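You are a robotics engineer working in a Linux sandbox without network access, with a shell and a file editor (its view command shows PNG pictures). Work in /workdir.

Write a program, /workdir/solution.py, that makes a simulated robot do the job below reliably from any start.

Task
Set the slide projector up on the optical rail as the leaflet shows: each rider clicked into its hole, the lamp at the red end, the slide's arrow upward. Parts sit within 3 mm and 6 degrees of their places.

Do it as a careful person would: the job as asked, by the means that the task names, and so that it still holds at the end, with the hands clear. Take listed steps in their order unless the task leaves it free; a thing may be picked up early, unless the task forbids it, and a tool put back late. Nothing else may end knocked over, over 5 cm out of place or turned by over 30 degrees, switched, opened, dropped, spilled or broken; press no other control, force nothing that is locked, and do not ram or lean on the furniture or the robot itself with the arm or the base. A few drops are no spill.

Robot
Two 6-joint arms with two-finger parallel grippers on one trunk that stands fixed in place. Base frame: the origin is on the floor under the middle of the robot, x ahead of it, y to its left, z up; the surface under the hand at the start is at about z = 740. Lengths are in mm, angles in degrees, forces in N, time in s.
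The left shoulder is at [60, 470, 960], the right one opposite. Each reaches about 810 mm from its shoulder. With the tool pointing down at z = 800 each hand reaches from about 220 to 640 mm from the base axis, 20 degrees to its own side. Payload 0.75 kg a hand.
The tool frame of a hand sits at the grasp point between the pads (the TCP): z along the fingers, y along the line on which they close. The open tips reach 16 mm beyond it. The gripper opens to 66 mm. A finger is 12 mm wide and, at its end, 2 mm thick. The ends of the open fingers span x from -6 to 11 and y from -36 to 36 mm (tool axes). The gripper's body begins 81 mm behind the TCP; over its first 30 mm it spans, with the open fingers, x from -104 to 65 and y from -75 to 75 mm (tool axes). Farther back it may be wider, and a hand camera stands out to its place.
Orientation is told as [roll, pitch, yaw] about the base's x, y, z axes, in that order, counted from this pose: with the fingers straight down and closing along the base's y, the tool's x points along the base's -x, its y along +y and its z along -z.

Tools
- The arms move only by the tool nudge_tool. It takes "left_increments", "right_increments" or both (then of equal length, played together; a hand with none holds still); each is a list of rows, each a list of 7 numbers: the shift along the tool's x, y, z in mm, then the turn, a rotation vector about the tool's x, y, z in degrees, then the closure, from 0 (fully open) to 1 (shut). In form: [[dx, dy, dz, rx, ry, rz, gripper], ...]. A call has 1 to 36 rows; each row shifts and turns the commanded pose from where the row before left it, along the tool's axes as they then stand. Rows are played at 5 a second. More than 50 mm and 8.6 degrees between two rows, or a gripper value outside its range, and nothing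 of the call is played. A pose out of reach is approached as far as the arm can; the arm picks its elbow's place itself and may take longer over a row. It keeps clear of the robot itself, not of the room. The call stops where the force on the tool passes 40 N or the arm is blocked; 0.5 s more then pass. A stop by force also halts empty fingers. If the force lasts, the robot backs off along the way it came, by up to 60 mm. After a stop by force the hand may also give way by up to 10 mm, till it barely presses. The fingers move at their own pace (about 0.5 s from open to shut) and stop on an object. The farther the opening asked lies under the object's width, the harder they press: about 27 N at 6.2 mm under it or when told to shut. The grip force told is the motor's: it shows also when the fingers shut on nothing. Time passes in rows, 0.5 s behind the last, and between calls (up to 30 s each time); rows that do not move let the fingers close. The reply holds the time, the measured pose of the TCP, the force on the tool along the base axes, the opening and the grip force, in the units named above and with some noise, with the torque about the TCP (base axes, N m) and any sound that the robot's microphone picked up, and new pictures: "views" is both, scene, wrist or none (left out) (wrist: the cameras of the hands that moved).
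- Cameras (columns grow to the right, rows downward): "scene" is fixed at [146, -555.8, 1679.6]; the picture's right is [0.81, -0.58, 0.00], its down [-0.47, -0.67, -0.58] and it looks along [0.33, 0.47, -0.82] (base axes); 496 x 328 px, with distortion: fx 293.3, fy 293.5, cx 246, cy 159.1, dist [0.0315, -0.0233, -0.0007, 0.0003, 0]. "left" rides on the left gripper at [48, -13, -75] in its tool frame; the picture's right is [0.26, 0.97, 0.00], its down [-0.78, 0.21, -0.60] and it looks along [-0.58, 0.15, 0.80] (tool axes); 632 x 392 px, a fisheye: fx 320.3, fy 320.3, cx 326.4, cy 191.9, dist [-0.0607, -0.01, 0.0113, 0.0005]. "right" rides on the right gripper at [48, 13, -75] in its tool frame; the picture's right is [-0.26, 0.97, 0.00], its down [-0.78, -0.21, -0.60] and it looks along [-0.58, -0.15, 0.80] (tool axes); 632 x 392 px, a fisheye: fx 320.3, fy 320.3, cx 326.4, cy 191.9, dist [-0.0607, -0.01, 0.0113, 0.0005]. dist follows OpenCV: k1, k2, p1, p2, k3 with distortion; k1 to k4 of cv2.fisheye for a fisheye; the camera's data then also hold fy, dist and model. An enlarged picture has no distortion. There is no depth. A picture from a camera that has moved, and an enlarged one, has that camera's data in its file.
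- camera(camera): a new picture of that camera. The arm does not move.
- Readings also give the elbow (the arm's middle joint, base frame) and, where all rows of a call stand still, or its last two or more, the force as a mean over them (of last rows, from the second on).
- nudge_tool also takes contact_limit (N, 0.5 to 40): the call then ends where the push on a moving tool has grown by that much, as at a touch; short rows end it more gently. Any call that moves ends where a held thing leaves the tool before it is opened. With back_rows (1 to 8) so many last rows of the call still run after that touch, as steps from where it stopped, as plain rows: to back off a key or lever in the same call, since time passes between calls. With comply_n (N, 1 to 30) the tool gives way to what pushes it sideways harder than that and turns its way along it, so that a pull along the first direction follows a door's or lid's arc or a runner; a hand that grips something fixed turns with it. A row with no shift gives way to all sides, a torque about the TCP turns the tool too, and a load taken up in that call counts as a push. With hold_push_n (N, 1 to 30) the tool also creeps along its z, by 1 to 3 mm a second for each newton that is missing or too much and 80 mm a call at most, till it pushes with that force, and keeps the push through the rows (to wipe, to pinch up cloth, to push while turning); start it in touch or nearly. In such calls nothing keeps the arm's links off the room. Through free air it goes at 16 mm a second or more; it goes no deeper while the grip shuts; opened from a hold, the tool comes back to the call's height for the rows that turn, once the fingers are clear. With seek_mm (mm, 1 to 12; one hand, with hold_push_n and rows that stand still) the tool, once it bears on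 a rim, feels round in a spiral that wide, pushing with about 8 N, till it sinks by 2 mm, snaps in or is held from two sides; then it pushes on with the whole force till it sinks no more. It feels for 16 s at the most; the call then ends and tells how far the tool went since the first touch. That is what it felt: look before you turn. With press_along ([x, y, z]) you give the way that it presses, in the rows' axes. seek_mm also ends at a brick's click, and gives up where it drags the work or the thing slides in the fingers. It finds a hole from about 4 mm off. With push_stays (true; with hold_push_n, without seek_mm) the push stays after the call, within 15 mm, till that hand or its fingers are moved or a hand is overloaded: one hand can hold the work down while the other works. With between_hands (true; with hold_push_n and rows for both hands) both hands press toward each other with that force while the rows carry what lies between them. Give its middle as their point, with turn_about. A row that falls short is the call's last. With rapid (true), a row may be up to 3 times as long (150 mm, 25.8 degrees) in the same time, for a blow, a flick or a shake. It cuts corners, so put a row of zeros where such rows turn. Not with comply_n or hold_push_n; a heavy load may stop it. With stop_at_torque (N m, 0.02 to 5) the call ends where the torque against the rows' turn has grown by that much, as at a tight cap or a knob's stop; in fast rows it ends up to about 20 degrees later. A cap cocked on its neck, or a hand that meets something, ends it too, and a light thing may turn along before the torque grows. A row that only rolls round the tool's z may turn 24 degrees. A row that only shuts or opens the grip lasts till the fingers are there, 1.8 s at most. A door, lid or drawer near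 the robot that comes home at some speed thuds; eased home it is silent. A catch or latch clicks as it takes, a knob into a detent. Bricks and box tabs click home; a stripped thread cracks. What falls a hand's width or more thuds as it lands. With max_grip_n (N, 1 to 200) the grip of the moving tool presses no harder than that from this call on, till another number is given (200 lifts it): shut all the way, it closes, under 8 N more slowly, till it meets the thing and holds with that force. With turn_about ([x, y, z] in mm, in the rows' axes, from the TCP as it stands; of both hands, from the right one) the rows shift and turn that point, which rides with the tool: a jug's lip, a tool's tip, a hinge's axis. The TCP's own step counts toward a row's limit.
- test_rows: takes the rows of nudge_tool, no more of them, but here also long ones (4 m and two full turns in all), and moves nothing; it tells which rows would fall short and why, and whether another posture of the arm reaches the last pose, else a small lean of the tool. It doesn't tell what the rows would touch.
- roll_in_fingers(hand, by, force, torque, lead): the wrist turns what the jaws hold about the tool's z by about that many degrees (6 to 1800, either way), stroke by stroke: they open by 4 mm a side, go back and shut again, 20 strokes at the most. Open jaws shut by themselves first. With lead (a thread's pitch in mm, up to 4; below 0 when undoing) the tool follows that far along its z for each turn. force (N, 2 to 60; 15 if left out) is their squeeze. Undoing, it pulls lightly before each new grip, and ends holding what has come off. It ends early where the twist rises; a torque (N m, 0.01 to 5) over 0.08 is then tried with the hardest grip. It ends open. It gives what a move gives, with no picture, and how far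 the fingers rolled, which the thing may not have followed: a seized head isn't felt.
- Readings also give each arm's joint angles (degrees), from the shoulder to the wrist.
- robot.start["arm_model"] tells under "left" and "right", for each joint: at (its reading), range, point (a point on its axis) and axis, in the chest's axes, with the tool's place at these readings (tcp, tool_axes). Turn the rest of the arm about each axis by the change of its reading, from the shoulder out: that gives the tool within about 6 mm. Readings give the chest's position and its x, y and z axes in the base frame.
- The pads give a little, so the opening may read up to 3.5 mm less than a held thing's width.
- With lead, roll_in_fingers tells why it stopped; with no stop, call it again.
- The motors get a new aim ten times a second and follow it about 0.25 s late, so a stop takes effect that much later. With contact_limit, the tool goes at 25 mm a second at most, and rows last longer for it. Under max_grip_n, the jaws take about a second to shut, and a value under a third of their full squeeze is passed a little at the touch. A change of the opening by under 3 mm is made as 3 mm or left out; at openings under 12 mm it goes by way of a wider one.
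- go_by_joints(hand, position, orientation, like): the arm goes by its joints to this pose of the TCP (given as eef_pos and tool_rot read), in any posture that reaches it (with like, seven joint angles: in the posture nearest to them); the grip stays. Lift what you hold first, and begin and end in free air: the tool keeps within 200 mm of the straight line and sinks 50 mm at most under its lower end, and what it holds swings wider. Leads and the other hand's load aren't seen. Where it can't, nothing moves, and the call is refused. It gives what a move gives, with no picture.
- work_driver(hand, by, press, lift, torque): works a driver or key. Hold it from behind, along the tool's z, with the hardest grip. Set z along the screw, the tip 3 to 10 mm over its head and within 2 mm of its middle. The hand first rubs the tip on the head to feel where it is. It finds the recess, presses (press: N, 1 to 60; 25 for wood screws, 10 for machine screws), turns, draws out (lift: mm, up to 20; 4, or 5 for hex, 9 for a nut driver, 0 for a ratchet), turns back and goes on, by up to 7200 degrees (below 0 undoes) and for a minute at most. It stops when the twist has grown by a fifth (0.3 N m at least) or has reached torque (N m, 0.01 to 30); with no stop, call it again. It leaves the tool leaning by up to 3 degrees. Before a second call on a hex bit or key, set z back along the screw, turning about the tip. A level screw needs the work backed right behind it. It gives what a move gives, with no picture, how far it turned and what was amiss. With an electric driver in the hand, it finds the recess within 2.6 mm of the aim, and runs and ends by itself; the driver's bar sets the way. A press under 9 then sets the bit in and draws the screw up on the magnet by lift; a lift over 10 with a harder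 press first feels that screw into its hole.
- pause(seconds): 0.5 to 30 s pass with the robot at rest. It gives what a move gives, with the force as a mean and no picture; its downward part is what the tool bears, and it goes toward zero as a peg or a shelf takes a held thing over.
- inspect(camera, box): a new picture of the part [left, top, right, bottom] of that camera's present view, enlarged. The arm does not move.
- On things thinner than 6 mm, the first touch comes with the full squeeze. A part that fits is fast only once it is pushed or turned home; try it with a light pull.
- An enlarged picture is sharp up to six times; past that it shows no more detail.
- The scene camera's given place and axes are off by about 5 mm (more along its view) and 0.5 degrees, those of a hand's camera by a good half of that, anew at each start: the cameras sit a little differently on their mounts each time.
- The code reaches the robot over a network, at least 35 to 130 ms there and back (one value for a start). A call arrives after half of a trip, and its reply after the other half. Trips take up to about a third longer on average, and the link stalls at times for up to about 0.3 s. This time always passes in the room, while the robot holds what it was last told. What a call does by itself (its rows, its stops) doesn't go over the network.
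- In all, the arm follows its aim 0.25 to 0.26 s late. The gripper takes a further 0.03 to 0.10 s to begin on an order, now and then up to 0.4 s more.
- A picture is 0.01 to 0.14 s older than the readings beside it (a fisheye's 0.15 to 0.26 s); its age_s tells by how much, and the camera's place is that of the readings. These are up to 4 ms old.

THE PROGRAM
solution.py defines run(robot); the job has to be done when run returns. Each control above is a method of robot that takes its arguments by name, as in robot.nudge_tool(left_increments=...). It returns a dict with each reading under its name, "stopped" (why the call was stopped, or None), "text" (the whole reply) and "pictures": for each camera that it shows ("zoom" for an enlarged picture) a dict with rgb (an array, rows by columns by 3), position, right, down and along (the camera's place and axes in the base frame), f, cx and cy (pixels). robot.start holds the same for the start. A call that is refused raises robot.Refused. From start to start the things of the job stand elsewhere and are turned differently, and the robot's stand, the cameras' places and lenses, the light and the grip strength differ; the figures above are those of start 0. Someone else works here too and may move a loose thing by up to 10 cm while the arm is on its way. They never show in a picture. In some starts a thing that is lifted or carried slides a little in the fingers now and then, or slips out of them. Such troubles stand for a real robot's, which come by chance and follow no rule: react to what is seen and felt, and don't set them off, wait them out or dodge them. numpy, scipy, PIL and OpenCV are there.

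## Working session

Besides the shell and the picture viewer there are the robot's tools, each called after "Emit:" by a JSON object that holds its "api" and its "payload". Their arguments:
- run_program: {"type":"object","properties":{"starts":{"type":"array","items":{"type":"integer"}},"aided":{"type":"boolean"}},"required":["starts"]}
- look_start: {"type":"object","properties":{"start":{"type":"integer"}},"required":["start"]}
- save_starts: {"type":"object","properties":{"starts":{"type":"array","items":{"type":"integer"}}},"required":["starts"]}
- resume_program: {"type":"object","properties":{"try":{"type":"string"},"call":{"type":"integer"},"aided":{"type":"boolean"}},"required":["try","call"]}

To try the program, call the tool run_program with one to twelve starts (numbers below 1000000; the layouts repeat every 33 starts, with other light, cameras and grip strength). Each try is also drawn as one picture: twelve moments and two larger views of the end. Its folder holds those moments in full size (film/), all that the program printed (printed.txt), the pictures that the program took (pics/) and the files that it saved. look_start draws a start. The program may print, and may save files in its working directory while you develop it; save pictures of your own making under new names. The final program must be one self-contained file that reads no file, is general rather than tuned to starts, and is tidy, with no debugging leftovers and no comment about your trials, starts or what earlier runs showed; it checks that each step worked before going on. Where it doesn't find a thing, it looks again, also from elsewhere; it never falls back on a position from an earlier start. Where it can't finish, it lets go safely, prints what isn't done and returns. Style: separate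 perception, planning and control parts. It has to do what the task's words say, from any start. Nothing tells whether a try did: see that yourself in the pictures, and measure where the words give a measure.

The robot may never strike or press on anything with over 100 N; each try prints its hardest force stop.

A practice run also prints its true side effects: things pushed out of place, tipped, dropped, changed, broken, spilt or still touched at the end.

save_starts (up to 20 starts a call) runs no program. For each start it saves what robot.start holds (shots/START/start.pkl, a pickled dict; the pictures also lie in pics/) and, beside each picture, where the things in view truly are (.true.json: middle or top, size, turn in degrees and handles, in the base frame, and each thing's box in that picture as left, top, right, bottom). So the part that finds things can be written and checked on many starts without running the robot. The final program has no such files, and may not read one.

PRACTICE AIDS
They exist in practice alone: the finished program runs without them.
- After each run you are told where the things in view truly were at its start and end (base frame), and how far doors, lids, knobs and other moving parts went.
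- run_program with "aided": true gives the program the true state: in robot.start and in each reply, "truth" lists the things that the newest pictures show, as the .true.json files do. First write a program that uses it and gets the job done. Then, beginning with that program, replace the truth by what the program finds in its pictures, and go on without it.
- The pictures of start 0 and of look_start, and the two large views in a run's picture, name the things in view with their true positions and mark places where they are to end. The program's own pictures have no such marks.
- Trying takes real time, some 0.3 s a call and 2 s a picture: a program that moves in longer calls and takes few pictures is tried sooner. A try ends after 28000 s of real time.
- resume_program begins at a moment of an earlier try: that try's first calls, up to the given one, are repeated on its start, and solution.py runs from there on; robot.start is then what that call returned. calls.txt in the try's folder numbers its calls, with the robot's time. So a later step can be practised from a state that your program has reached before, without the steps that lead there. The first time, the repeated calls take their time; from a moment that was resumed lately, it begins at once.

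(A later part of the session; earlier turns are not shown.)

Emit:
{"api": "run_program", "payload": {"starts": [177,190,191,192,193,194,195,196,197,221,165,172], "aided": true}}

```text
start 177: the program ran to its end; ended at 1518 s after 1021 calls; force stops 0; side effects: optics lens on the floor; picture: runs/028_start177/film.png
truly, at the start (base frame, mm): optical rail middle [440.0, -11.0, 757.0], turned -178.0 degrees; green lamp house middle [525.0, 179.0, 771.0], turned -81.0 degrees; black mount holder middle [609.0, 279.0, 787.0], turned -81.0 degrees; black mount holder middle [598.0, 353.0, 787.0], turned -81.0 degrees; black mount holder middle [575.0, -315.0, 787.0], turned -93.0 degrees; white screen middle [551.0, -468.0, 805.0], turned -93.0 degrees; yellow filter middle [585.0, 432.0, 774.0], turned -81.0 degrees; blue condenser lens middle [376.0, -458.0, 774.0], turned -93.0 degrees; orange arrow slide middle [381.0, -378.0, 774.0], turned -93.0 degrees; red projection lens middle [531.0, -387.0, 774.0], turned -93.0 degrees; grey rider middle [370.0, 94.0, 759.0], turned 73.0 degrees; grey rider middle [514.0, 251.0, 768.0], turned -102.0 degrees; grey rider middle [382.0, 304.0, 768.0], turned -81.0 degrees; grey rider middle [316.0, -149.0, 759.0], turned -94.0 degrees; grey rider middle [403.0, -191.0, 759.0], turned 89.0 degrees; left optics parts board middle [499.0, 338.0, 753.0], turned -81.0 degrees
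truly, at the end (base frame, mm): optical rail middle [356.0, -94.0, 757.0], turned -91.0 degrees; green lamp house middle [358.0, 39.0, 826.0], turned -91.0 degrees; black mount holder middle [356.0, -76.0, 818.0], turned -93.0 degrees; black mount holder middle [357.0, -24.0, 818.0], turned -92.0 degrees; black mount holder middle [356.0, -140.0, 818.0], turned -91.0 degrees; white screen middle [354.0, -238.0, 836.0], turned -90.0 degrees; yellow filter middle [357.0, 19.0, 847.0], turned -92.0 degrees; blue condenser lens middle [358.0, -23.0, 847.0], turned -92.0 degrees; orange arrow slide middle [357.0, -75.0, 847.0], turned -93.0 degrees; grey rider middle [357.0, -25.0, 781.0], turned 89.0 degrees; grey rider middle [355.0, -238.0, 781.0], turned -90.0 degrees; grey rider middle [358.0, 40.0, 781.0], turned -91.0 degrees; grey rider middle [357.0, -77.0, 781.0], turned -90.0 degrees; grey rider middle [356.0, -140.0, 781.0], turned 89.0 degrees; right optics parts board middle [475.0, -383.0, 753.0], turned -94.0 degrees; left optics parts board middle [498.0, 338.0, 753.0], turned -81.0 degrees
Trying again: the rider is not where it was.
Trying again: the left arm fell short of its aim: stopped in row 6 (left hand): the held thing left the tool; the commanded pose is now the measured one.
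Trying again: the fingers did not close right on the lamp.
Trying again: the right arm fell short of its aim: stopped in row 17 (right hand): the held thing left the tool; the commanded pose is now the measured one.
END 13 hol2 [-0.5  0.2  0. ] t1 len2 [-1.5  1.2  0. ] t1 rid2 [0.5 0.2 0. ] t1 hol3 [-0.5 -0.2  0. ] t1 sli3 [-1.5  0.8  0. ] t1 rid3 [0.5 0.8 0. ] t1
Not done: red lens at station 4
troubles 4 calls 1021

start 190: the program ran to its end; ended at 1037 s after 778 calls; force stops 0; side effects: none; picture: runs/028_start190/film.png
truly, at the start (base frame, mm): optical rail middle [471.0, 64.0, 757.0], turned 160.0 degrees; green lamp house middle [360.0, 487.0, 770.0], turned 88.0 degrees; black mount holder middle [590.0, 253.0, 787.0], turned -92.0 degrees; black mount holder middle [592.0, 328.0, 787.0], turned -92.0 degrees; black mount holder middle [603.0, -227.0, 787.0], turned -90.0 degrees; white screen middle [588.0, -382.0, 805.0], turned -90.0 degrees; yellow filter middle [595.0, 407.0, 774.0], turned -92.0 degrees; blue condenser lens middle [413.0, -382.0, 774.0], turned -90.0 degrees; orange arrow slide middle [413.0, -302.0, 774.0], turned -90.0 degrees; red projection lens middle [563.0, -302.0, 774.0], turned -90.0 degrees; grey rider middle [389.0, 228.0, 768.0], turned 56.0 degrees; grey rider middle [510.0, 270.0, 768.0], turned 141.0 degrees; grey rider middle [329.0, 393.0, 763.0], turned -108.0 degrees; grey rider middle [369.0, -147.0, 759.0], turned 65.0 degrees; grey rider middle [480.0, -231.0, 768.0], turned 19.0 degrees; left optics parts board middle [493.0, 331.0, 753.0], turned -92.0 degrees
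truly, at the end (base frame, mm): optical rail middle [380.0, -18.0, 757.0], turned -92.0 degrees; green lamp house middle [384.0, 115.0, 826.0], turned -92.0 degrees; black mount holder middle [379.0, 0.0, 819.0], turned -92.0 degrees; black mount holder middle [382.0, 53.0, 819.0], turned -93.0 degrees; black mount holder middle [378.0, -64.0, 818.0], turned -92.0 degrees; white screen middle [375.0, -162.0, 836.0], turned -91.0 degrees; yellow filter middle [383.0, 95.0, 847.0], turned -92.0 degrees; blue condenser lens middle [381.0, 53.0, 848.0], turned -93.0 degrees; orange arrow slide middle [379.0, 1.0, 848.0], turned -92.0 degrees; red projection lens middle [378.0, -64.0, 847.0], turned -91.0 degrees; grey rider middle [384.0, 116.0, 781.0], turned 88.0 degrees; grey rider middle [382.0, 52.0, 782.0], turned 87.0 degrees; grey rider middle [380.0, 0.0, 782.0], turned 88.0 degrees; grey rider middle [375.0, -162.0, 781.0], turned 89.0 degrees; grey rider middle [378.0, -64.0, 781.0], turned 88.0 degrees; left optics parts board middle [495.0, 331.0, 753.0], turned -92.0 degrees
END 14 fil1 [ 0.5 -0.7  0. ] t1 hol2 [-0.5 -1.3  1. ] t1 len2 [-0.5 -1.3  1. ] t1 rid2 [ 0.5 -0.2  1. ] t1 hol3 [-1.5 -1.6  1. ] t2 sli3 [-1.5 -1.6  1. ] t2 rid3 [-0.5 -0.6  1. ] t2
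Not done: the last check

  File "solution.py", line 2457, in run
    done = builder.build()
  File "solution.py", line 2604, in _build2
    part.presses = 3; _p('EXTRA PRESS', name); self.fitter.press(plan_press(self.scene, part, self.arms))
                                               ~~~~~~~~~~~~~~~~~^^^^^^^^^^^^^^^^^^^^^^^^^^^^^^^^^^^^^^^^^
  File "solution.py", line 2472, in w
    r = f(*a, **k)
  File "solution.py", line 2233, in press
    self.sight(arm, part, spread_at(part.twist, [5, 5, 5, 2, 2, 2]))
    ~~~~~~~~~~^^^^^^^^^^^^^^^^^^^^^^^^^^^^^^^^^^^^^^^^^^^^^^^^^^^^^^
  File "solution.py", line 1968, in sight
    raise Trouble(f"the {part.kind.name} has shifted")
<run_path>.Trouble: the slide has shifted

troubles 1 calls 778

start 191: the program ran to its end; ended at 931 s after 707 calls; force stops 0; side effects: none; picture: runs/028_start191/film.png
truly, at the start (base frame, mm): optical rail middle [487.0, 4.0, 757.0], turned 51.0 degrees; green lamp house middle [475.0, 458.0, 776.0], turned 81.0 degrees; black mount holder middle [583.0, 247.0, 787.0], turned -93.0 degrees; black mount holder middle [587.0, 322.0, 787.0], turned -93.0 degrees; black mount holder middle [603.0, -227.0, 787.0], turned -90.0 degrees; white screen middle [588.0, -382.0, 805.0], turned -90.0 degrees; yellow filter middle [591.0, 402.0, 774.0], turned -93.0 degrees; blue condenser lens middle [413.0, -382.0, 774.0], turned -90.0 degrees; orange arrow slide middle [413.0, -302.0, 774.0], turned -90.0 degrees; red projection lens middle [563.0, -302.0, 774.0], turned -90.0 degrees; grey rider middle [377.0, 216.0, 768.0], turned -43.0 degrees; grey rider middle [446.0, 214.0, 768.0], turned -123.0 degrees; grey rider middle [374.0, 401.0, 768.0], turned -94.0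 degrees; grey rider middle [363.0, -251.0, 768.0], turned 100.0 degrees; grey rider middle [432.0, -200.0, 768.0], turned 93.0 degrees; right optics parts board middle [503.0, -302.0, 753.0], turned -90.0 degrees
truly, at the end (base frame, mm): optical rail middle [390.0, -23.0, 757.0], turned -84.0 degrees; green lamp house middle [376.0, 110.0, 826.0], turned -84.0 degrees; black mount holder middle [383.0, 46.0, 818.0], turned -84.0 degrees; black mount holder middle [388.0, -6.0, 818.0], turned -84.0 degrees; black mount holder middle [395.0, -68.0, 818.0], turned -85.0 degrees; white screen middle [405.0, -166.0, 836.0], turned -83.0 degrees; yellow filter middle [378.0, 90.0, 847.0], turned -84.0 degrees; blue condenser lens middle [383.0, 46.0, 847.0], turned -84.0 degrees; orange arrow slide middle [388.0, -6.0, 847.0], turned -84.0 degrees; red projection lens middle [394.0, -68.0, 847.0], turned -85.0 degrees; grey rider middle [376.0, 111.0, 781.0], turned -83.0 degrees; grey rider middle [383.0, 46.0, 781.0], turned -84.0 degrees; grey rider middle [388.0, -6.0, 781.0], turned -84.0 degrees; grey rider middle [405.0, -166.0, 781.0], turned 96.0 degrees; grey rider middle [395.0, -68.0, 781.0], turned 96.0 degrees; left optics parts board middle [487.0, 327.0, 753.0], turned -93.0 degrees
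Trying again: the rail is not where it was.
END 14 fil1 [-0.1 -0.2  0. ] t1 scr5 [0.3 0.  0. ] t1 rid5 [0.3 0.  0. ] t1
The projector is set up.
troubles 1 calls 707

start 192: the program ran to its end; ended at 774 s after 610 calls; force stops 0; side effects: none; picture: runs/028_start192/film.png
truly, at the start (base frame, mm): optical rail middle [472.0, 7.0, 757.0], turned -92.0 degrees; green lamp house middle [577.0, 510.0, 769.0], turned 42.0 degrees; black mount holder middle [603.0, 267.0, 787.0], turned -90.0 degrees; black mount holder middle [603.0, 342.0, 787.0], turned -90.0 degrees; black mount holder middle [594.0, -272.0, 787.0], turned -91.0 degrees; white screen middle [577.0, -427.0, 805.0], turned -91.0 degrees; yellow filter middle [603.0, 422.0, 774.0], turned -90.0 degrees; blue condenser lens middle [402.0, -425.0, 774.0], turned -91.0 degrees; orange arrow slide middle [403.0, -345.0, 774.0], turned -91.0 degrees; red projection lens middle [553.0, -347.0, 774.0], turned -91.0 degrees; grey rider middle [364.0, 212.0, 763.0], turned 35.0 degrees; grey rider middle [506.0, 263.0, 768.0], turned 127.0 degrees; grey rider middle [430.0, 283.0, 768.0], turned -52.0 degrees; grey rider middle [327.0, -232.0, 763.0], turned 74.0 degrees; grey rider middle [443.0, -272.0, 768.0], turned -179.0 degrees; left optics parts board middle [503.0, 342.0, 753.0], turned -90.0 degrees
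truly, at the end (base frame, mm): optical rail middle [392.0, -64.0, 757.0], turned -91.0 degrees; green lamp house middle [394.0, 70.0, 826.0], turned -90.0 degrees; black mount holder middle [393.0, -46.0, 818.0], turned -90.0 degrees; black mount holder middle [394.0, 6.0, 818.0], turned -91.0 degrees; black mount holder middle [392.0, -109.0, 818.0], turned -91.0 degrees; white screen middle [390.0, -207.0, 836.0], turned -91.0 degrees; yellow filter middle [394.0, 50.0, 847.0], turned -90.0 degrees; blue condenser lens middle [394.0, 6.0, 847.0], turned -91.0 degrees; orange arrow slide middle [393.0, -46.0, 847.0], turned -90.0 degrees; red projection lens middle [392.0, -109.0, 847.0], turned -91.0 degrees; grey rider middle [393.0, -46.0, 781.0], turned 90.0 degrees; grey rider middle [393.0, 6.0, 781.0], turned 89.0 degrees; grey rider middle [394.0, 71.0, 781.0], turned -90.0 degrees; grey rider middle [392.0, -109.0, 781.0], turned 89.0 degrees; grey rider middle [391.0, -207.0, 781.0], turned -92.0 degrees; right optics parts board middle [492.0, -346.0, 753.0], turned -91.0 degrees
END 14 fil1 [-0.5  0.7  0. ] t1
The projector is set up.
troubles 0 calls 610

start 193: the program ran to its end; ended at 852 s after 638 calls; force stops 0; side effects: none; picture: runs/028_start193/film.png
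truly, at the start (base frame, mm): optical rail middle [470.0, -30.0, 757.0], turned -96.0 degrees; green lamp house middle [476.0, 545.0, 767.0], turned 113.0 degrees; black mount holder middle [525.0, 209.0, 787.0], turned -91.0 degrees; black mount holder middle [526.0, 284.0, 787.0], turned -91.0 degrees; black mount holder middle [549.0, -284.0, 787.0], turned -93.0 degrees; white screen middle [526.0, -438.0, 805.0], turned -93.0 degrees; yellow filter middle [527.0, 364.0, 774.0], turned -91.0 degrees; blue condenser lens middle [351.0, -429.0, 774.0], turned -93.0 degrees; orange arrow slide middle [355.0, -349.0, 774.0], turned -93.0 degrees; red projection lens middle [505.0, -357.0, 774.0], turned -93.0 degrees; grey rider middle [328.0, 219.0, 768.0], turned -71.0 degrees; grey rider middle [450.0, 182.0, 768.0], turned 82.0 degrees; grey rider middle [316.0, 285.0, 768.0], turned 157.0 degrees; grey rider middle [280.0, -262.0, 763.0], turned 126.0 degrees; grey rider middle [393.0, -262.0, 768.0], turned 5.0 degrees; left optics parts board middle [426.0, 285.0, 753.0], turned -91.0 degrees
truly, at the end (base frame, mm): optical rail middle [357.0, -67.0, 757.0], turned -92.0 degrees; green lamp house middle [361.0, 66.0, 826.0], turned -92.0 degrees; black mount holder middle [359.0, 3.0, 818.0], turned -93.0 degrees; black mount holder middle [358.0, -49.0, 818.0], turned -93.0 degrees; black mount holder middle [356.0, -112.0, 818.0], turned -92.0 degrees; white screen middle [354.0, -210.0, 836.0], turned -92.0 degrees; yellow filter middle [360.0, 46.0, 847.0], turned -93.0 degrees; blue condenser lens middle [360.0, 3.0, 847.0], turned -93.0 degrees; orange arrow slide middle [358.0, -50.0, 847.0], turned -93.0 degrees; red projection lens middle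 [356.0, -113.0, 847.0], turned -92.0 degrees; grey rider middle [358.0, -49.0, 781.0], turned -93.0 degrees; grey rider middle [361.0, 68.0, 781.0], turned 89.0 degrees; grey rider middle [359.0, 3.0, 781.0], turned 88.0 degrees; grey rider middle [353.0, -210.0, 781.0], turned 88.0 degrees; grey rider middle [356.0, -112.0, 781.0], turned 88.0 degrees; right optics parts board middle [453.0, -350.0, 753.0], turned -93.0 degrees
END 14 hou1 [0.4 0.1 0. ] t1 fil1 [ 0.5 -0.3  0. ] t1 rid1 [-0.6  0.1  0. ] t1
The projector is set up.
troubles 0 calls 638

start 194: the program ran to its end; ended at 1001 s after 806 calls; force stops 0; side effects: none; picture: runs/028_start194/film.png
truly, at the start (base frame, mm): optical rail middle [474.0, -94.0, 757.0], turned 173.0 degrees; green lamp house middle [467.0, 287.0, 776.0], turned 79.0 degrees; black mount holder middle [592.0, 146.0, 787.0], turned -93.0 degrees; black mount holder middle [596.0, 221.0, 787.0], turned -93.0 degrees; black mount holder middle [603.0, -327.0, 787.0], turned -90.0 degrees; white screen middle [588.0, -482.0, 805.0], turned -90.0 degrees; yellow filter middle [600.0, 301.0, 774.0], turned -93.0 degrees; blue condenser lens middle [413.0, -482.0, 774.0], turned -90.0 degrees; orange arrow slide middle [413.0, -402.0, 774.0], turned -90.0 degrees; red projection lens middle [563.0, -402.0, 774.0], turned -90.0 degrees; grey rider middle [388.0, 92.0, 763.0], turned 29.0 degrees; grey rider middle [498.0, 51.0, 759.0], turned -129.0 degrees; grey rider middle [350.0, 184.0, 768.0], turned 152.0 degrees; grey rider middle [318.0, -357.0, 759.0], turned 91.0 degrees; grey rider middle [496.0, -288.0, 768.0], turned -143.0 degrees; left optics parts board middle [496.0, 226.0, 753.0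], turned -93.0 degrees
truly, at the end (base frame, mm): optical rail middle [395.0, -115.0, 757.0], turned -89.0 degrees; green lamp house middle [392.0, 20.0, 826.0], turned -89.0 degrees; black mount holder middle [394.0, -97.0, 818.0], turned -88.0 degrees; black mount holder middle [393.0, -45.0, 818.0], turned -89.0 degrees; black mount holder middle [396.0, -160.0, 818.0], turned -89.0 degrees; white screen middle [398.0, -258.0, 836.0], turned -88.0 degrees; yellow filter middle [392.0, 0.0, 847.0], turned -89.0 degrees; blue condenser lens middle [394.0, -45.0, 847.0], turned -89.0 degrees; orange arrow slide middle [394.0, -97.0, 847.0], turned -88.0 degrees; red projection lens middle [396.0, -159.0, 847.0], turned -89.0 degrees; grey rider middle [394.0, -97.0, 781.0], turned 92.0 degrees; grey rider middle [392.0, 20.0, 781.0], turned -89.0 degrees; grey rider middle [393.0, -45.0, 781.0], turned 91.0 degrees; grey rider middle [398.0, -258.0, 781.0], turned 92.0 degrees; grey rider middle [396.0, -160.0, 781.0], turned -89.0 degrees; right optics parts board middle [504.0, -401.0, 753.0], turned -90.0 degrees
Trying again: the right arm fell short of its aim: stopped in row 6 (right hand): the held thing left the tool; the commanded pose is now the measured one.
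END 14 hou1 [-1.5  0.  -0. ] t1 fil1 [-1.5 -0.4 -0. ] t1 rid1 [-0.5  0.  -0. ] t1 hol2 [-1.5 -0.4  1. ] t1 len2 [-1.5 -0.4  1. ] t1 rid2 [-0.5 -0.4  1. ] t1 hol3 [-0.5 -0.6 -0. ] t1 sli3 [-0.5 -0.6 -0. ] t1 rid3 [-0.5 -0.6 -0. ] t1
The projector is set up.
troubles 1 calls 806

start 195: the program ran to its end; ended at 935 s after 731 calls; force stops 0; side effects: none; picture: runs/028_start195/film.png
truly, at the start (base frame, mm): optical rail middle [428.0, 67.0, 757.0], turned 1.0 degrees; green lamp house middle [545.0, 643.0, 767.0], turned -121.0 degrees; black mount holder middle [548.0, 256.0, 787.0], turned -88.0 degrees; black mount holder middle [546.0, 331.0, 787.0], turned -88.0 degrees; black mount holder middle [585.0, -263.0, 787.0], turned -92.0 degrees; white screen middle [565.0, -417.0, 805.0], turned -92.0 degrees; yellow filter middle [543.0, 411.0, 774.0], turned -88.0 degrees; blue condenser lens middle [390.0, -412.0, 774.0], turned -92.0 degrees; orange arrow slide middle [393.0, -332.0, 774.0], turned -92.0 degrees; red projection lens middle [543.0, -337.0, 774.0], turned -92.0 degrees; grey rider middle [347.0, 173.0, 763.0], turned -121.0 degrees; grey rider middle [469.0, 175.0, 759.0], turned 158.0 degrees; grey rider middle [326.0, 307.0, 768.0], turned -88.0 degrees; grey rider middle [333.0, -134.0, 759.0], turned -34.0 degrees; grey rider middle [506.0, -279.0, 768.0], turned -3.0 degrees; left optics parts board middle [446.0, 327.0, 753.0], turned -88.0 degrees
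truly, at the end (base frame, mm): optical rail middle [413.0, -34.0, 757.0], turned -89.0 degrees; green lamp house middle [412.0, 100.0, 826.0], turned -90.0 degrees; black mount holder middle [413.0, -17.0, 818.0], turned -90.0 degrees; black mount holder middle [413.0, 35.0, 818.0], turned -90.0 degrees; black mount holder middle [414.0, -80.0, 818.0], turned -89.0 degrees; white screen middle [415.0, -178.0, 836.0], turned -90.0 degrees; yellow filter middle [412.0, 80.0, 847.0], turned -90.0 degrees; blue condenser lens middle [413.0, 36.0, 847.0], turned -90.0 degrees; orange arrow slide middle [414.0, -17.0, 847.0], turned -90.0 degrees; red projection lens middle [414.0, -80.0, 847.0], turned -89.0 degrees; grey rider middle [413.0, -17.0, 781.0], turned -90.0 degrees; grey rider middle [413.0, 35.0, 781.0], turned 92.0 degrees; grey rider middle [412.0, 100.0, 781.0], turned -90.0 degrees; grey rider middle [414.0, -80.0, 781.0], turned -89.0 degrees; grey rider middle [415.0, -178.0, 781.0], turned -90.0 degrees; left optics parts board middle [448.0, 326.0, 753.0], turned -88.0 degrees
END 14 fil1 [-0.5  0.2 -0. ] t1 hol3 [0.5 1.2 1. ] t1 sli3 [0.5 2.2 1. ] t1 rid3 [0.5 0.2 1. ] t1
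The projector is set up.
troubles 0 calls 731

start 196: the program ran to its end; ended at 1057 s after 794 calls; force stops 0; side effects: none; picture: runs/028_start196/film.png
truly, at the start (base frame, mm): optical rail middle [516.0, 10.0, 757.0], turned 180.0 degrees; green lamp house middle [410.0, 495.0, 767.0], turned 164.0 degrees; black mount holder middle [653.0, 217.0, 787.0], turned -90.0 degrees; black mount holder middle [653.0, 292.0, 787.0], turned -90.0 degrees; black mount holder middle [653.0, -277.0, 787.0], turned -90.0 degrees; white screen middle [638.0, -432.0, 805.0], turned -90.0 degrees; yellow filter middle [653.0, 372.0, 774.0], turned -90.0 degrees; blue condenser lens middle [463.0, -432.0, 774.0], turned -90.0 degrees; orange arrow slide middle [463.0, -352.0, 774.0], turned -90.0 degrees; red projection lens middle [613.0, -352.0, 774.0], turned -90.0 degrees; grey rider middle [432.0, 135.0, 759.0], turned -114.0 degrees; grey rider middle [540.0, 217.0, 768.0], turned 119.0 degrees; grey rider middle [396.0, 302.0, 765.0], turned 83.0 degrees; grey rider middle [477.0, -200.0, 763.0], turned 133.0 degrees; grey rider middle [497.0, -279.0, 768.0], turned 40.0 degrees; left optics parts board middle [553.0, 292.0, 753.0], turned -90.0 degrees
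truly, at the end (base frame, mm): optical rail middle [436.0, -61.0, 757.0], turned -89.0 degrees; green lamp house middle [433.0, 72.0, 826.0], turned -89.0 degrees; black mount holder middle [435.0, -44.0, 818.0], turned -89.0 degrees; black mount holder middle [434.0, 8.0, 818.0], turned -89.0 degrees; black mount holder middle [437.0, -107.0, 818.0], turned -88.0 degrees; white screen middle [439.0, -205.0, 836.0], turned -89.0 degrees; yellow filter middle [433.0, 52.0, 847.0], turned -89.0 degrees; blue condenser lens middle [434.0, 8.0, 847.0], turned -89.0 degrees; orange arrow slide middle [436.0, -44.0, 847.0], turned -89.0 degrees; red projection lens middle [437.0, -107.0, 847.0], turned -88.0 degrees; grey rider middle [434.0, 8.0, 781.0], turned 91.0 degrees; grey rider middle [433.0, 73.0, 781.0], turned 92.0 degrees; grey rider middle [435.0, -44.0, 781.0], turned 91.0 degrees; grey rider middle [437.0, -107.0, 781.0], turned 92.0 degrees; grey rider middle [439.0, -205.0, 781.0], turned 91.0 degrees; right optics parts board middle [554.0, -352.0, 753.0], turned -90.0 degrees
Trying again: the rider is not where it was.
Trying again: the holder could not be brought to its place as it was held.
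END 14
The projector is set up.
troubles 2 calls 794

start 197: the program ran to its end; ended at 1026 s after 785 calls; force stops 0; side effects: none; picture: runs/028_start197/film.png
truly, at the start (base frame, mm): optical rail middle [496.0, -35.0, 757.0], turned -93.0 degrees; green lamp house middle [352.0, 535.0, 767.0], turned 118.0 degrees; black mount holder middle [603.0, 217.0, 787.0], turned -90.0 degrees; black mount holder middle [603.0, 292.0, 787.0], turned -90.0 degrees; black mount holder middle [592.0, -288.0, 787.0], turned -89.0 degrees; white screen middle [581.0, -443.0, 805.0], turned -89.0 degrees; yellow filter middle [603.0, 372.0, 774.0], turned -90.0 degrees; blue condenser lens middle [406.0, -448.0, 774.0], turned -89.0 degrees; orange arrow slide middle [404.0, -368.0, 774.0], turned -89.0 degrees; red projection lens middle [554.0, -364.0, 774.0], turned -89.0 degrees; grey rider middle [362.0, 120.0, 759.0], turned -11.0 degrees; grey rider middle [529.0, 236.0, 768.0], turned -13.0 degrees; grey rider middle [322.0, 256.0, 763.0], turned 9.0 degrees; grey rider middle [370.0, -163.0, 759.0], turned -172.0 degrees; grey rider middle [440.0, -269.0, 768.0], turned 97.0 degrees; left optics parts board middle [503.0, 292.0, 753.0], turned -90.0 degrees
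truly, at the end (base frame, mm): optical rail middle [389.0, -76.0, 757.0], turned -89.0 degrees; green lamp house middle [386.0, 58.0, 826.0], turned -89.0 degrees; black mount holder middle [388.0, -59.0, 818.0], turned -89.0 degrees; black mount holder middle [387.0, -6.0, 818.0], turned -89.0 degrees; black mount holder middle [390.0, -122.0, 818.0], turned -89.0 degrees; white screen middle [392.0, -220.0, 836.0], turned -89.0 degrees; yellow filter middle [386.0, 38.0, 847.0], turned -89.0 degrees; blue condenser lens middle [387.0, -5.0, 847.0], turned -89.0 degrees; orange arrow slide middle [388.0, -59.0, 847.0], turned -89.0 degrees; red projection lens middle [390.0, -122.0, 847.0], turned -89.0 degrees; grey rider middle [386.0, 58.0, 781.0], turned -89.0 degrees; grey rider middle [389.0, -59.0, 781.0], turned -89.0 degrees; grey rider middle [388.0, -7.0, 781.0], turned 91.0 degrees; grey rider middle [392.0, -220.0, 781.0], turned 91.0 degrees; grey rider middle [390.0, -122.0, 781.0], turned 91.0 degrees; right optics parts board middle [494.0, -365.0, 753.0], turned -88.0 degrees
Trying again: the fingers did not close right on the lamp.
END 14 hou1 [-0.5 -0.3 -0. ] t1 fil1 [-0.5 -0.7 -0. ] t1 rid1 [ 0.5 -0.3 -0. ] t1 hol2 [-0.5 -0.6 -0. ] t1 len2 [-1.5 -0.5 -0. ] t1 rid2 [ 0.5  0.4 -0. ] t1 hol3 [ 0.5 -0.7 -0. ] t1 sli3 [ 0.5 -0.7 -0. ] t1 rid3 [ 0.5  0.3 -0. ] t1 hol4 [-1.5  0.1  1. ] t1 len4 [-2.5  0.1  1. ] t1 rid4 [-0.5  0.1  1. ] t1
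The projector is set up.
troubles 1 calls 785

start 221: the program ran to its end; ended at 1133 s after 864 calls; force stops 0; side effects: none; picture: runs/028_start221/film.png
truly, at the start (base frame, mm): optical rail middle [539.0, 40.0, 757.0], turned -132.0 degrees; green lamp house middle [768.0, 321.0, 767.0], turned -161.0 degrees; black mount holder middle [640.0, 273.0, 787.0], turned -93.0 degrees; black mount holder middle [645.0, 348.0, 787.0], turned -93.0 degrees; black mount holder middle [653.0, -227.0, 787.0], turned -90.0 degrees; white screen middle [638.0, -382.0, 805.0], turned -90.0 degrees; yellow filter middle [650.0, 428.0, 774.0], turned -93.0 degrees; blue condenser lens middle [463.0, -382.0, 774.0], turned -90.0 degrees; orange arrow slide middle [463.0, -302.0, 774.0], turned -90.0 degrees; red projection lens middle [613.0, -302.0, 774.0], turned -90.0 degrees; grey rider middle [364.0, 346.0, 759.0], turned -6.0 degrees; grey rider middle [475.0, 277.0, 768.0], turned 61.0 degrees; grey rider middle [390.0, 439.0, 765.0], turned 112.0 degrees; grey rider middle [435.0, -156.0, 763.0], turned -108.0 degrees; grey rider middle [565.0, -219.0, 768.0], turned 39.0 degrees; left optics parts board middle [545.0, 354.0, 753.0], turned -93.0 degrees
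truly, at the end (base frame, mm): optical rail middle [428.0, -10.0, 757.0], turned -88.0 degrees; green lamp house middle [424.0, 124.0, 826.0], turned -88.0 degrees; black mount holder middle [427.0, 8.0, 818.0], turned 92.0 degrees; black mount holder middle [426.0, 60.0, 818.0], turned -88.0 degrees; black mount holder middle [429.0, -55.0, 818.0], turned -88.0 degrees; white screen middle [432.0, -153.0, 836.0], turned -88.0 degrees; yellow filter middle [424.0, 104.0, 847.0], turned -88.0 degrees; blue condenser lens middle [426.0, 60.0, 847.0], turned -88.0 degrees; orange arrow slide middle [427.0, 8.0, 847.0], turned -88.0 degrees; red projection lens middle [429.0, -55.0, 847.0], turned -88.0 degrees; grey rider middle [426.0, 60.0, 781.0], turned -88.0 degrees; grey rider middle [424.0, 125.0, 781.0], turned 92.0 degrees; grey rider middle [427.0, 8.0, 781.0], turned -88.0 degrees; grey rider middle [429.0, -55.0, 781.0], turned 92.0 degrees; grey rider middle [432.0, -153.0, 781.0], turned 92.0 degrees; left optics parts board middle [544.0, 354.0, 753.0], turned -94.0 degrees
END 14 fil1 [-0.6 -0.7  0. ] t1
The projector is set up.
troubles 0 calls 864

start 165: the program ran to its end; ended at 1047 s after 808 calls; force stops 0; side effects: none; picture: runs/028_start165/film.png
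truly, at the start (base frame, mm): optical rail middle [425.0, -17.0, 757.0], turned -151.0 degrees; green lamp house middle [451.0, 409.0, 776.0], turned 137.0 degrees; black mount holder middle [584.0, 272.0, 787.0], turned -85.0 degrees; black mount holder middle [578.0, 347.0, 787.0], turned -85.0 degrees; white screen middle [552.0, -484.0, 805.0], turned -92.0 degrees; yellow filter middle [571.0, 426.0, 774.0], turned -85.0 degrees; blue condenser lens middle [377.0, -477.0, 774.0], turned -92.0 degrees; orange arrow slide middle [380.0, -397.0, 774.0], turned -92.0 degrees; red projection lens middle [530.0, -403.0, 774.0], turned -92.0 degrees; grey rider middle [407.0, 201.0, 763.0], turned -172.0 degrees; grey rider middle [546.0, 208.0, 763.0], turned 41.0 degrees; grey rider middle [402.0, 266.0, 768.0], turned -153.0 degrees; grey rider middle [378.0, -188.0, 759.0], turned -62.0 degrees; grey rider middle [505.0, -295.0, 768.0], turned -161.0 degrees; left optics parts board middle [478.0, 338.0, 753.0], turned -85.0 degrees; optics leaflet middle [718.0, -30.0, 873.0], turned -90.0 degrees
truly, at the end (base frame, mm): optical rail middle [358.0, -93.0, 757.0], turned -91.0 degrees; green lamp house middle [359.0, 40.0, 826.0], turned -90.0 degrees; black mount holder middle [358.0, -76.0, 818.0], turned -90.0 degrees; black mount holder middle [359.0, -24.0, 818.0], turned -90.0 degrees; black mount holder middle [358.0, -139.0, 818.0], turned -90.0 degrees; white screen middle [356.0, -236.0, 836.0], turned -90.0 degrees; yellow filter middle [360.0, 20.0, 847.0], turned -90.0 degrees; blue condenser lens middle [359.0, -23.0, 847.0], turned -90.0 degrees; orange arrow slide middle [358.0, -76.0, 847.0], turned -90.0 degrees; red projection lens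 middle [358.0, -138.0, 847.0], turned -90.0 degrees; grey rider middle [359.0, -24.0, 781.0], turned 90.0 degrees; grey rider middle [358.0, -76.0, 781.0], turned -91.0 degrees; grey rider middle [359.0, 41.0, 781.0], turned -90.0 degrees; grey rider middle [357.0, -139.0, 781.0], turned -91.0 degrees; grey rider middle [357.0, -237.0, 781.0], turned -91.0 degrees; right optics parts board middle [470.0, -400.0, 753.0], turned -92.0 degrees
Trying again: injected drop.
Trying again: injected drop.
Trying again: injected drop.
Trying again: the slide at station 3 is not in its seat.
END 14 hou1 [ 7.5 -0.2  1. ] t7 fil1 [ 9.5  1.  -2. ] t8 rid1 [ 1.5 -0.2  2. ] t5 hol3 [ 0.5 -0.2  0. ] t1 sli3 [ 0.5 -0.2  0. ] t1 rid3 [ 0.5 -0.2  0. ] t1 scr5 [-0.5 -0.7  0. ] t1 rid5 [0.5 0.3 0. ] t1
The projector is set up.
troubles 1 calls 808

start 172: the program ran to its end; ended at 1595 s after 914 calls; force stops 0; side effects: optics rider0 on the floor; picture: runs/028_start172/film.png
truly, at the start (base frame, mm): optical rail middle [504.0, -81.0, 757.0], turned -69.0 degrees; green lamp house middle [396.0, 420.0, 771.0], turned 90.0 degrees; black mount holder middle [574.0, 188.0, 787.0], turned -90.0 degrees; black mount holder middle [574.0, 263.0, 787.0], turned -90.0 degrees; black mount holder middle [603.0, -327.0, 787.0], turned -90.0 degrees; white screen middle [588.0, -482.0, 805.0], turned -90.0 degrees; yellow filter middle [574.0, 343.0, 774.0], turned -90.0 degrees; blue condenser lens middle [413.0, -482.0, 774.0], turned -90.0 degrees; orange arrow slide middle [413.0, -402.0, 774.0], turned -90.0 degrees; red projection lens middle [563.0, -402.0, 774.0], turned -90.0 degrees; grey rider middle [350.0, 69.0, 759.0], turned -154.0 degrees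; grey rider middle [418.0, 162.0, 768.0], turned 14.0 degrees; grey rider middle [324.0, 272.0, 768.0], turned -15.0 degrees; grey rider middle [331.0, -304.0, 763.0], turned -76.0 degrees; grey rider middle [518.0, -328.0, 768.0], turned -60.0 degrees; left optics parts board middle [474.0, 263.0, 753.0], turned -90.0 degrees
truly, at the end (base frame, mm): optical rail middle [398.0, -117.0, 757.0], turned -90.0 degrees; green lamp house middle [396.0, 420.0, 771.0], turned 90.0 degrees; black mount holder middle [398.0, -100.0, 818.0], turned -89.0 degrees; black mount holder middle [398.0, -48.0, 818.0], turned -89.0 degrees; black mount holder middle [398.0, -163.0, 818.0], turned -89.0 degrees; white screen middle [399.0, -261.0, 836.0], turned -89.0 degrees; yellow filter middle [574.0, 342.0, 774.0], turned -90.0 degrees; blue condenser lens middle [398.0, -48.0, 847.0], turned -89.0 degrees; orange arrow slide middle [398.0, -99.0, 847.0], turned -89.0 degrees; red projection lens middle [398.0, -163.0, 847.0], turned -89.0 degrees; grey rider middle [-36.0, 549.0, 19.0], turned -167.0 degrees; grey rider middle [398.0, -48.0, 781.0], turned 91.0 degrees; grey rider middle [398.0, -100.0, 781.0], turned 91.0 degrees; grey rider middle [399.0, -261.0, 781.0], turned -90.0 degrees; grey rider middle [398.0, -163.0, 781.0], turned -89.0 degrees; right optics parts board middle [505.0, -402.0, 753.0], turned -90.0 degrees
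Trying again: injected drop.
Trying again: the left arm fell short of its aim: out of reach.
Trying again: injected drop.
END 11 hol3 [-1.5 -0.9  1. ] t2 sli3 [-3.5 -0.9  1. ] t2 rid3 [-0.5  0.1  1. ] t2
Not done: rider at station 1, lamp at station 1, yellow filter at station 1
troubles 1 calls 914
```

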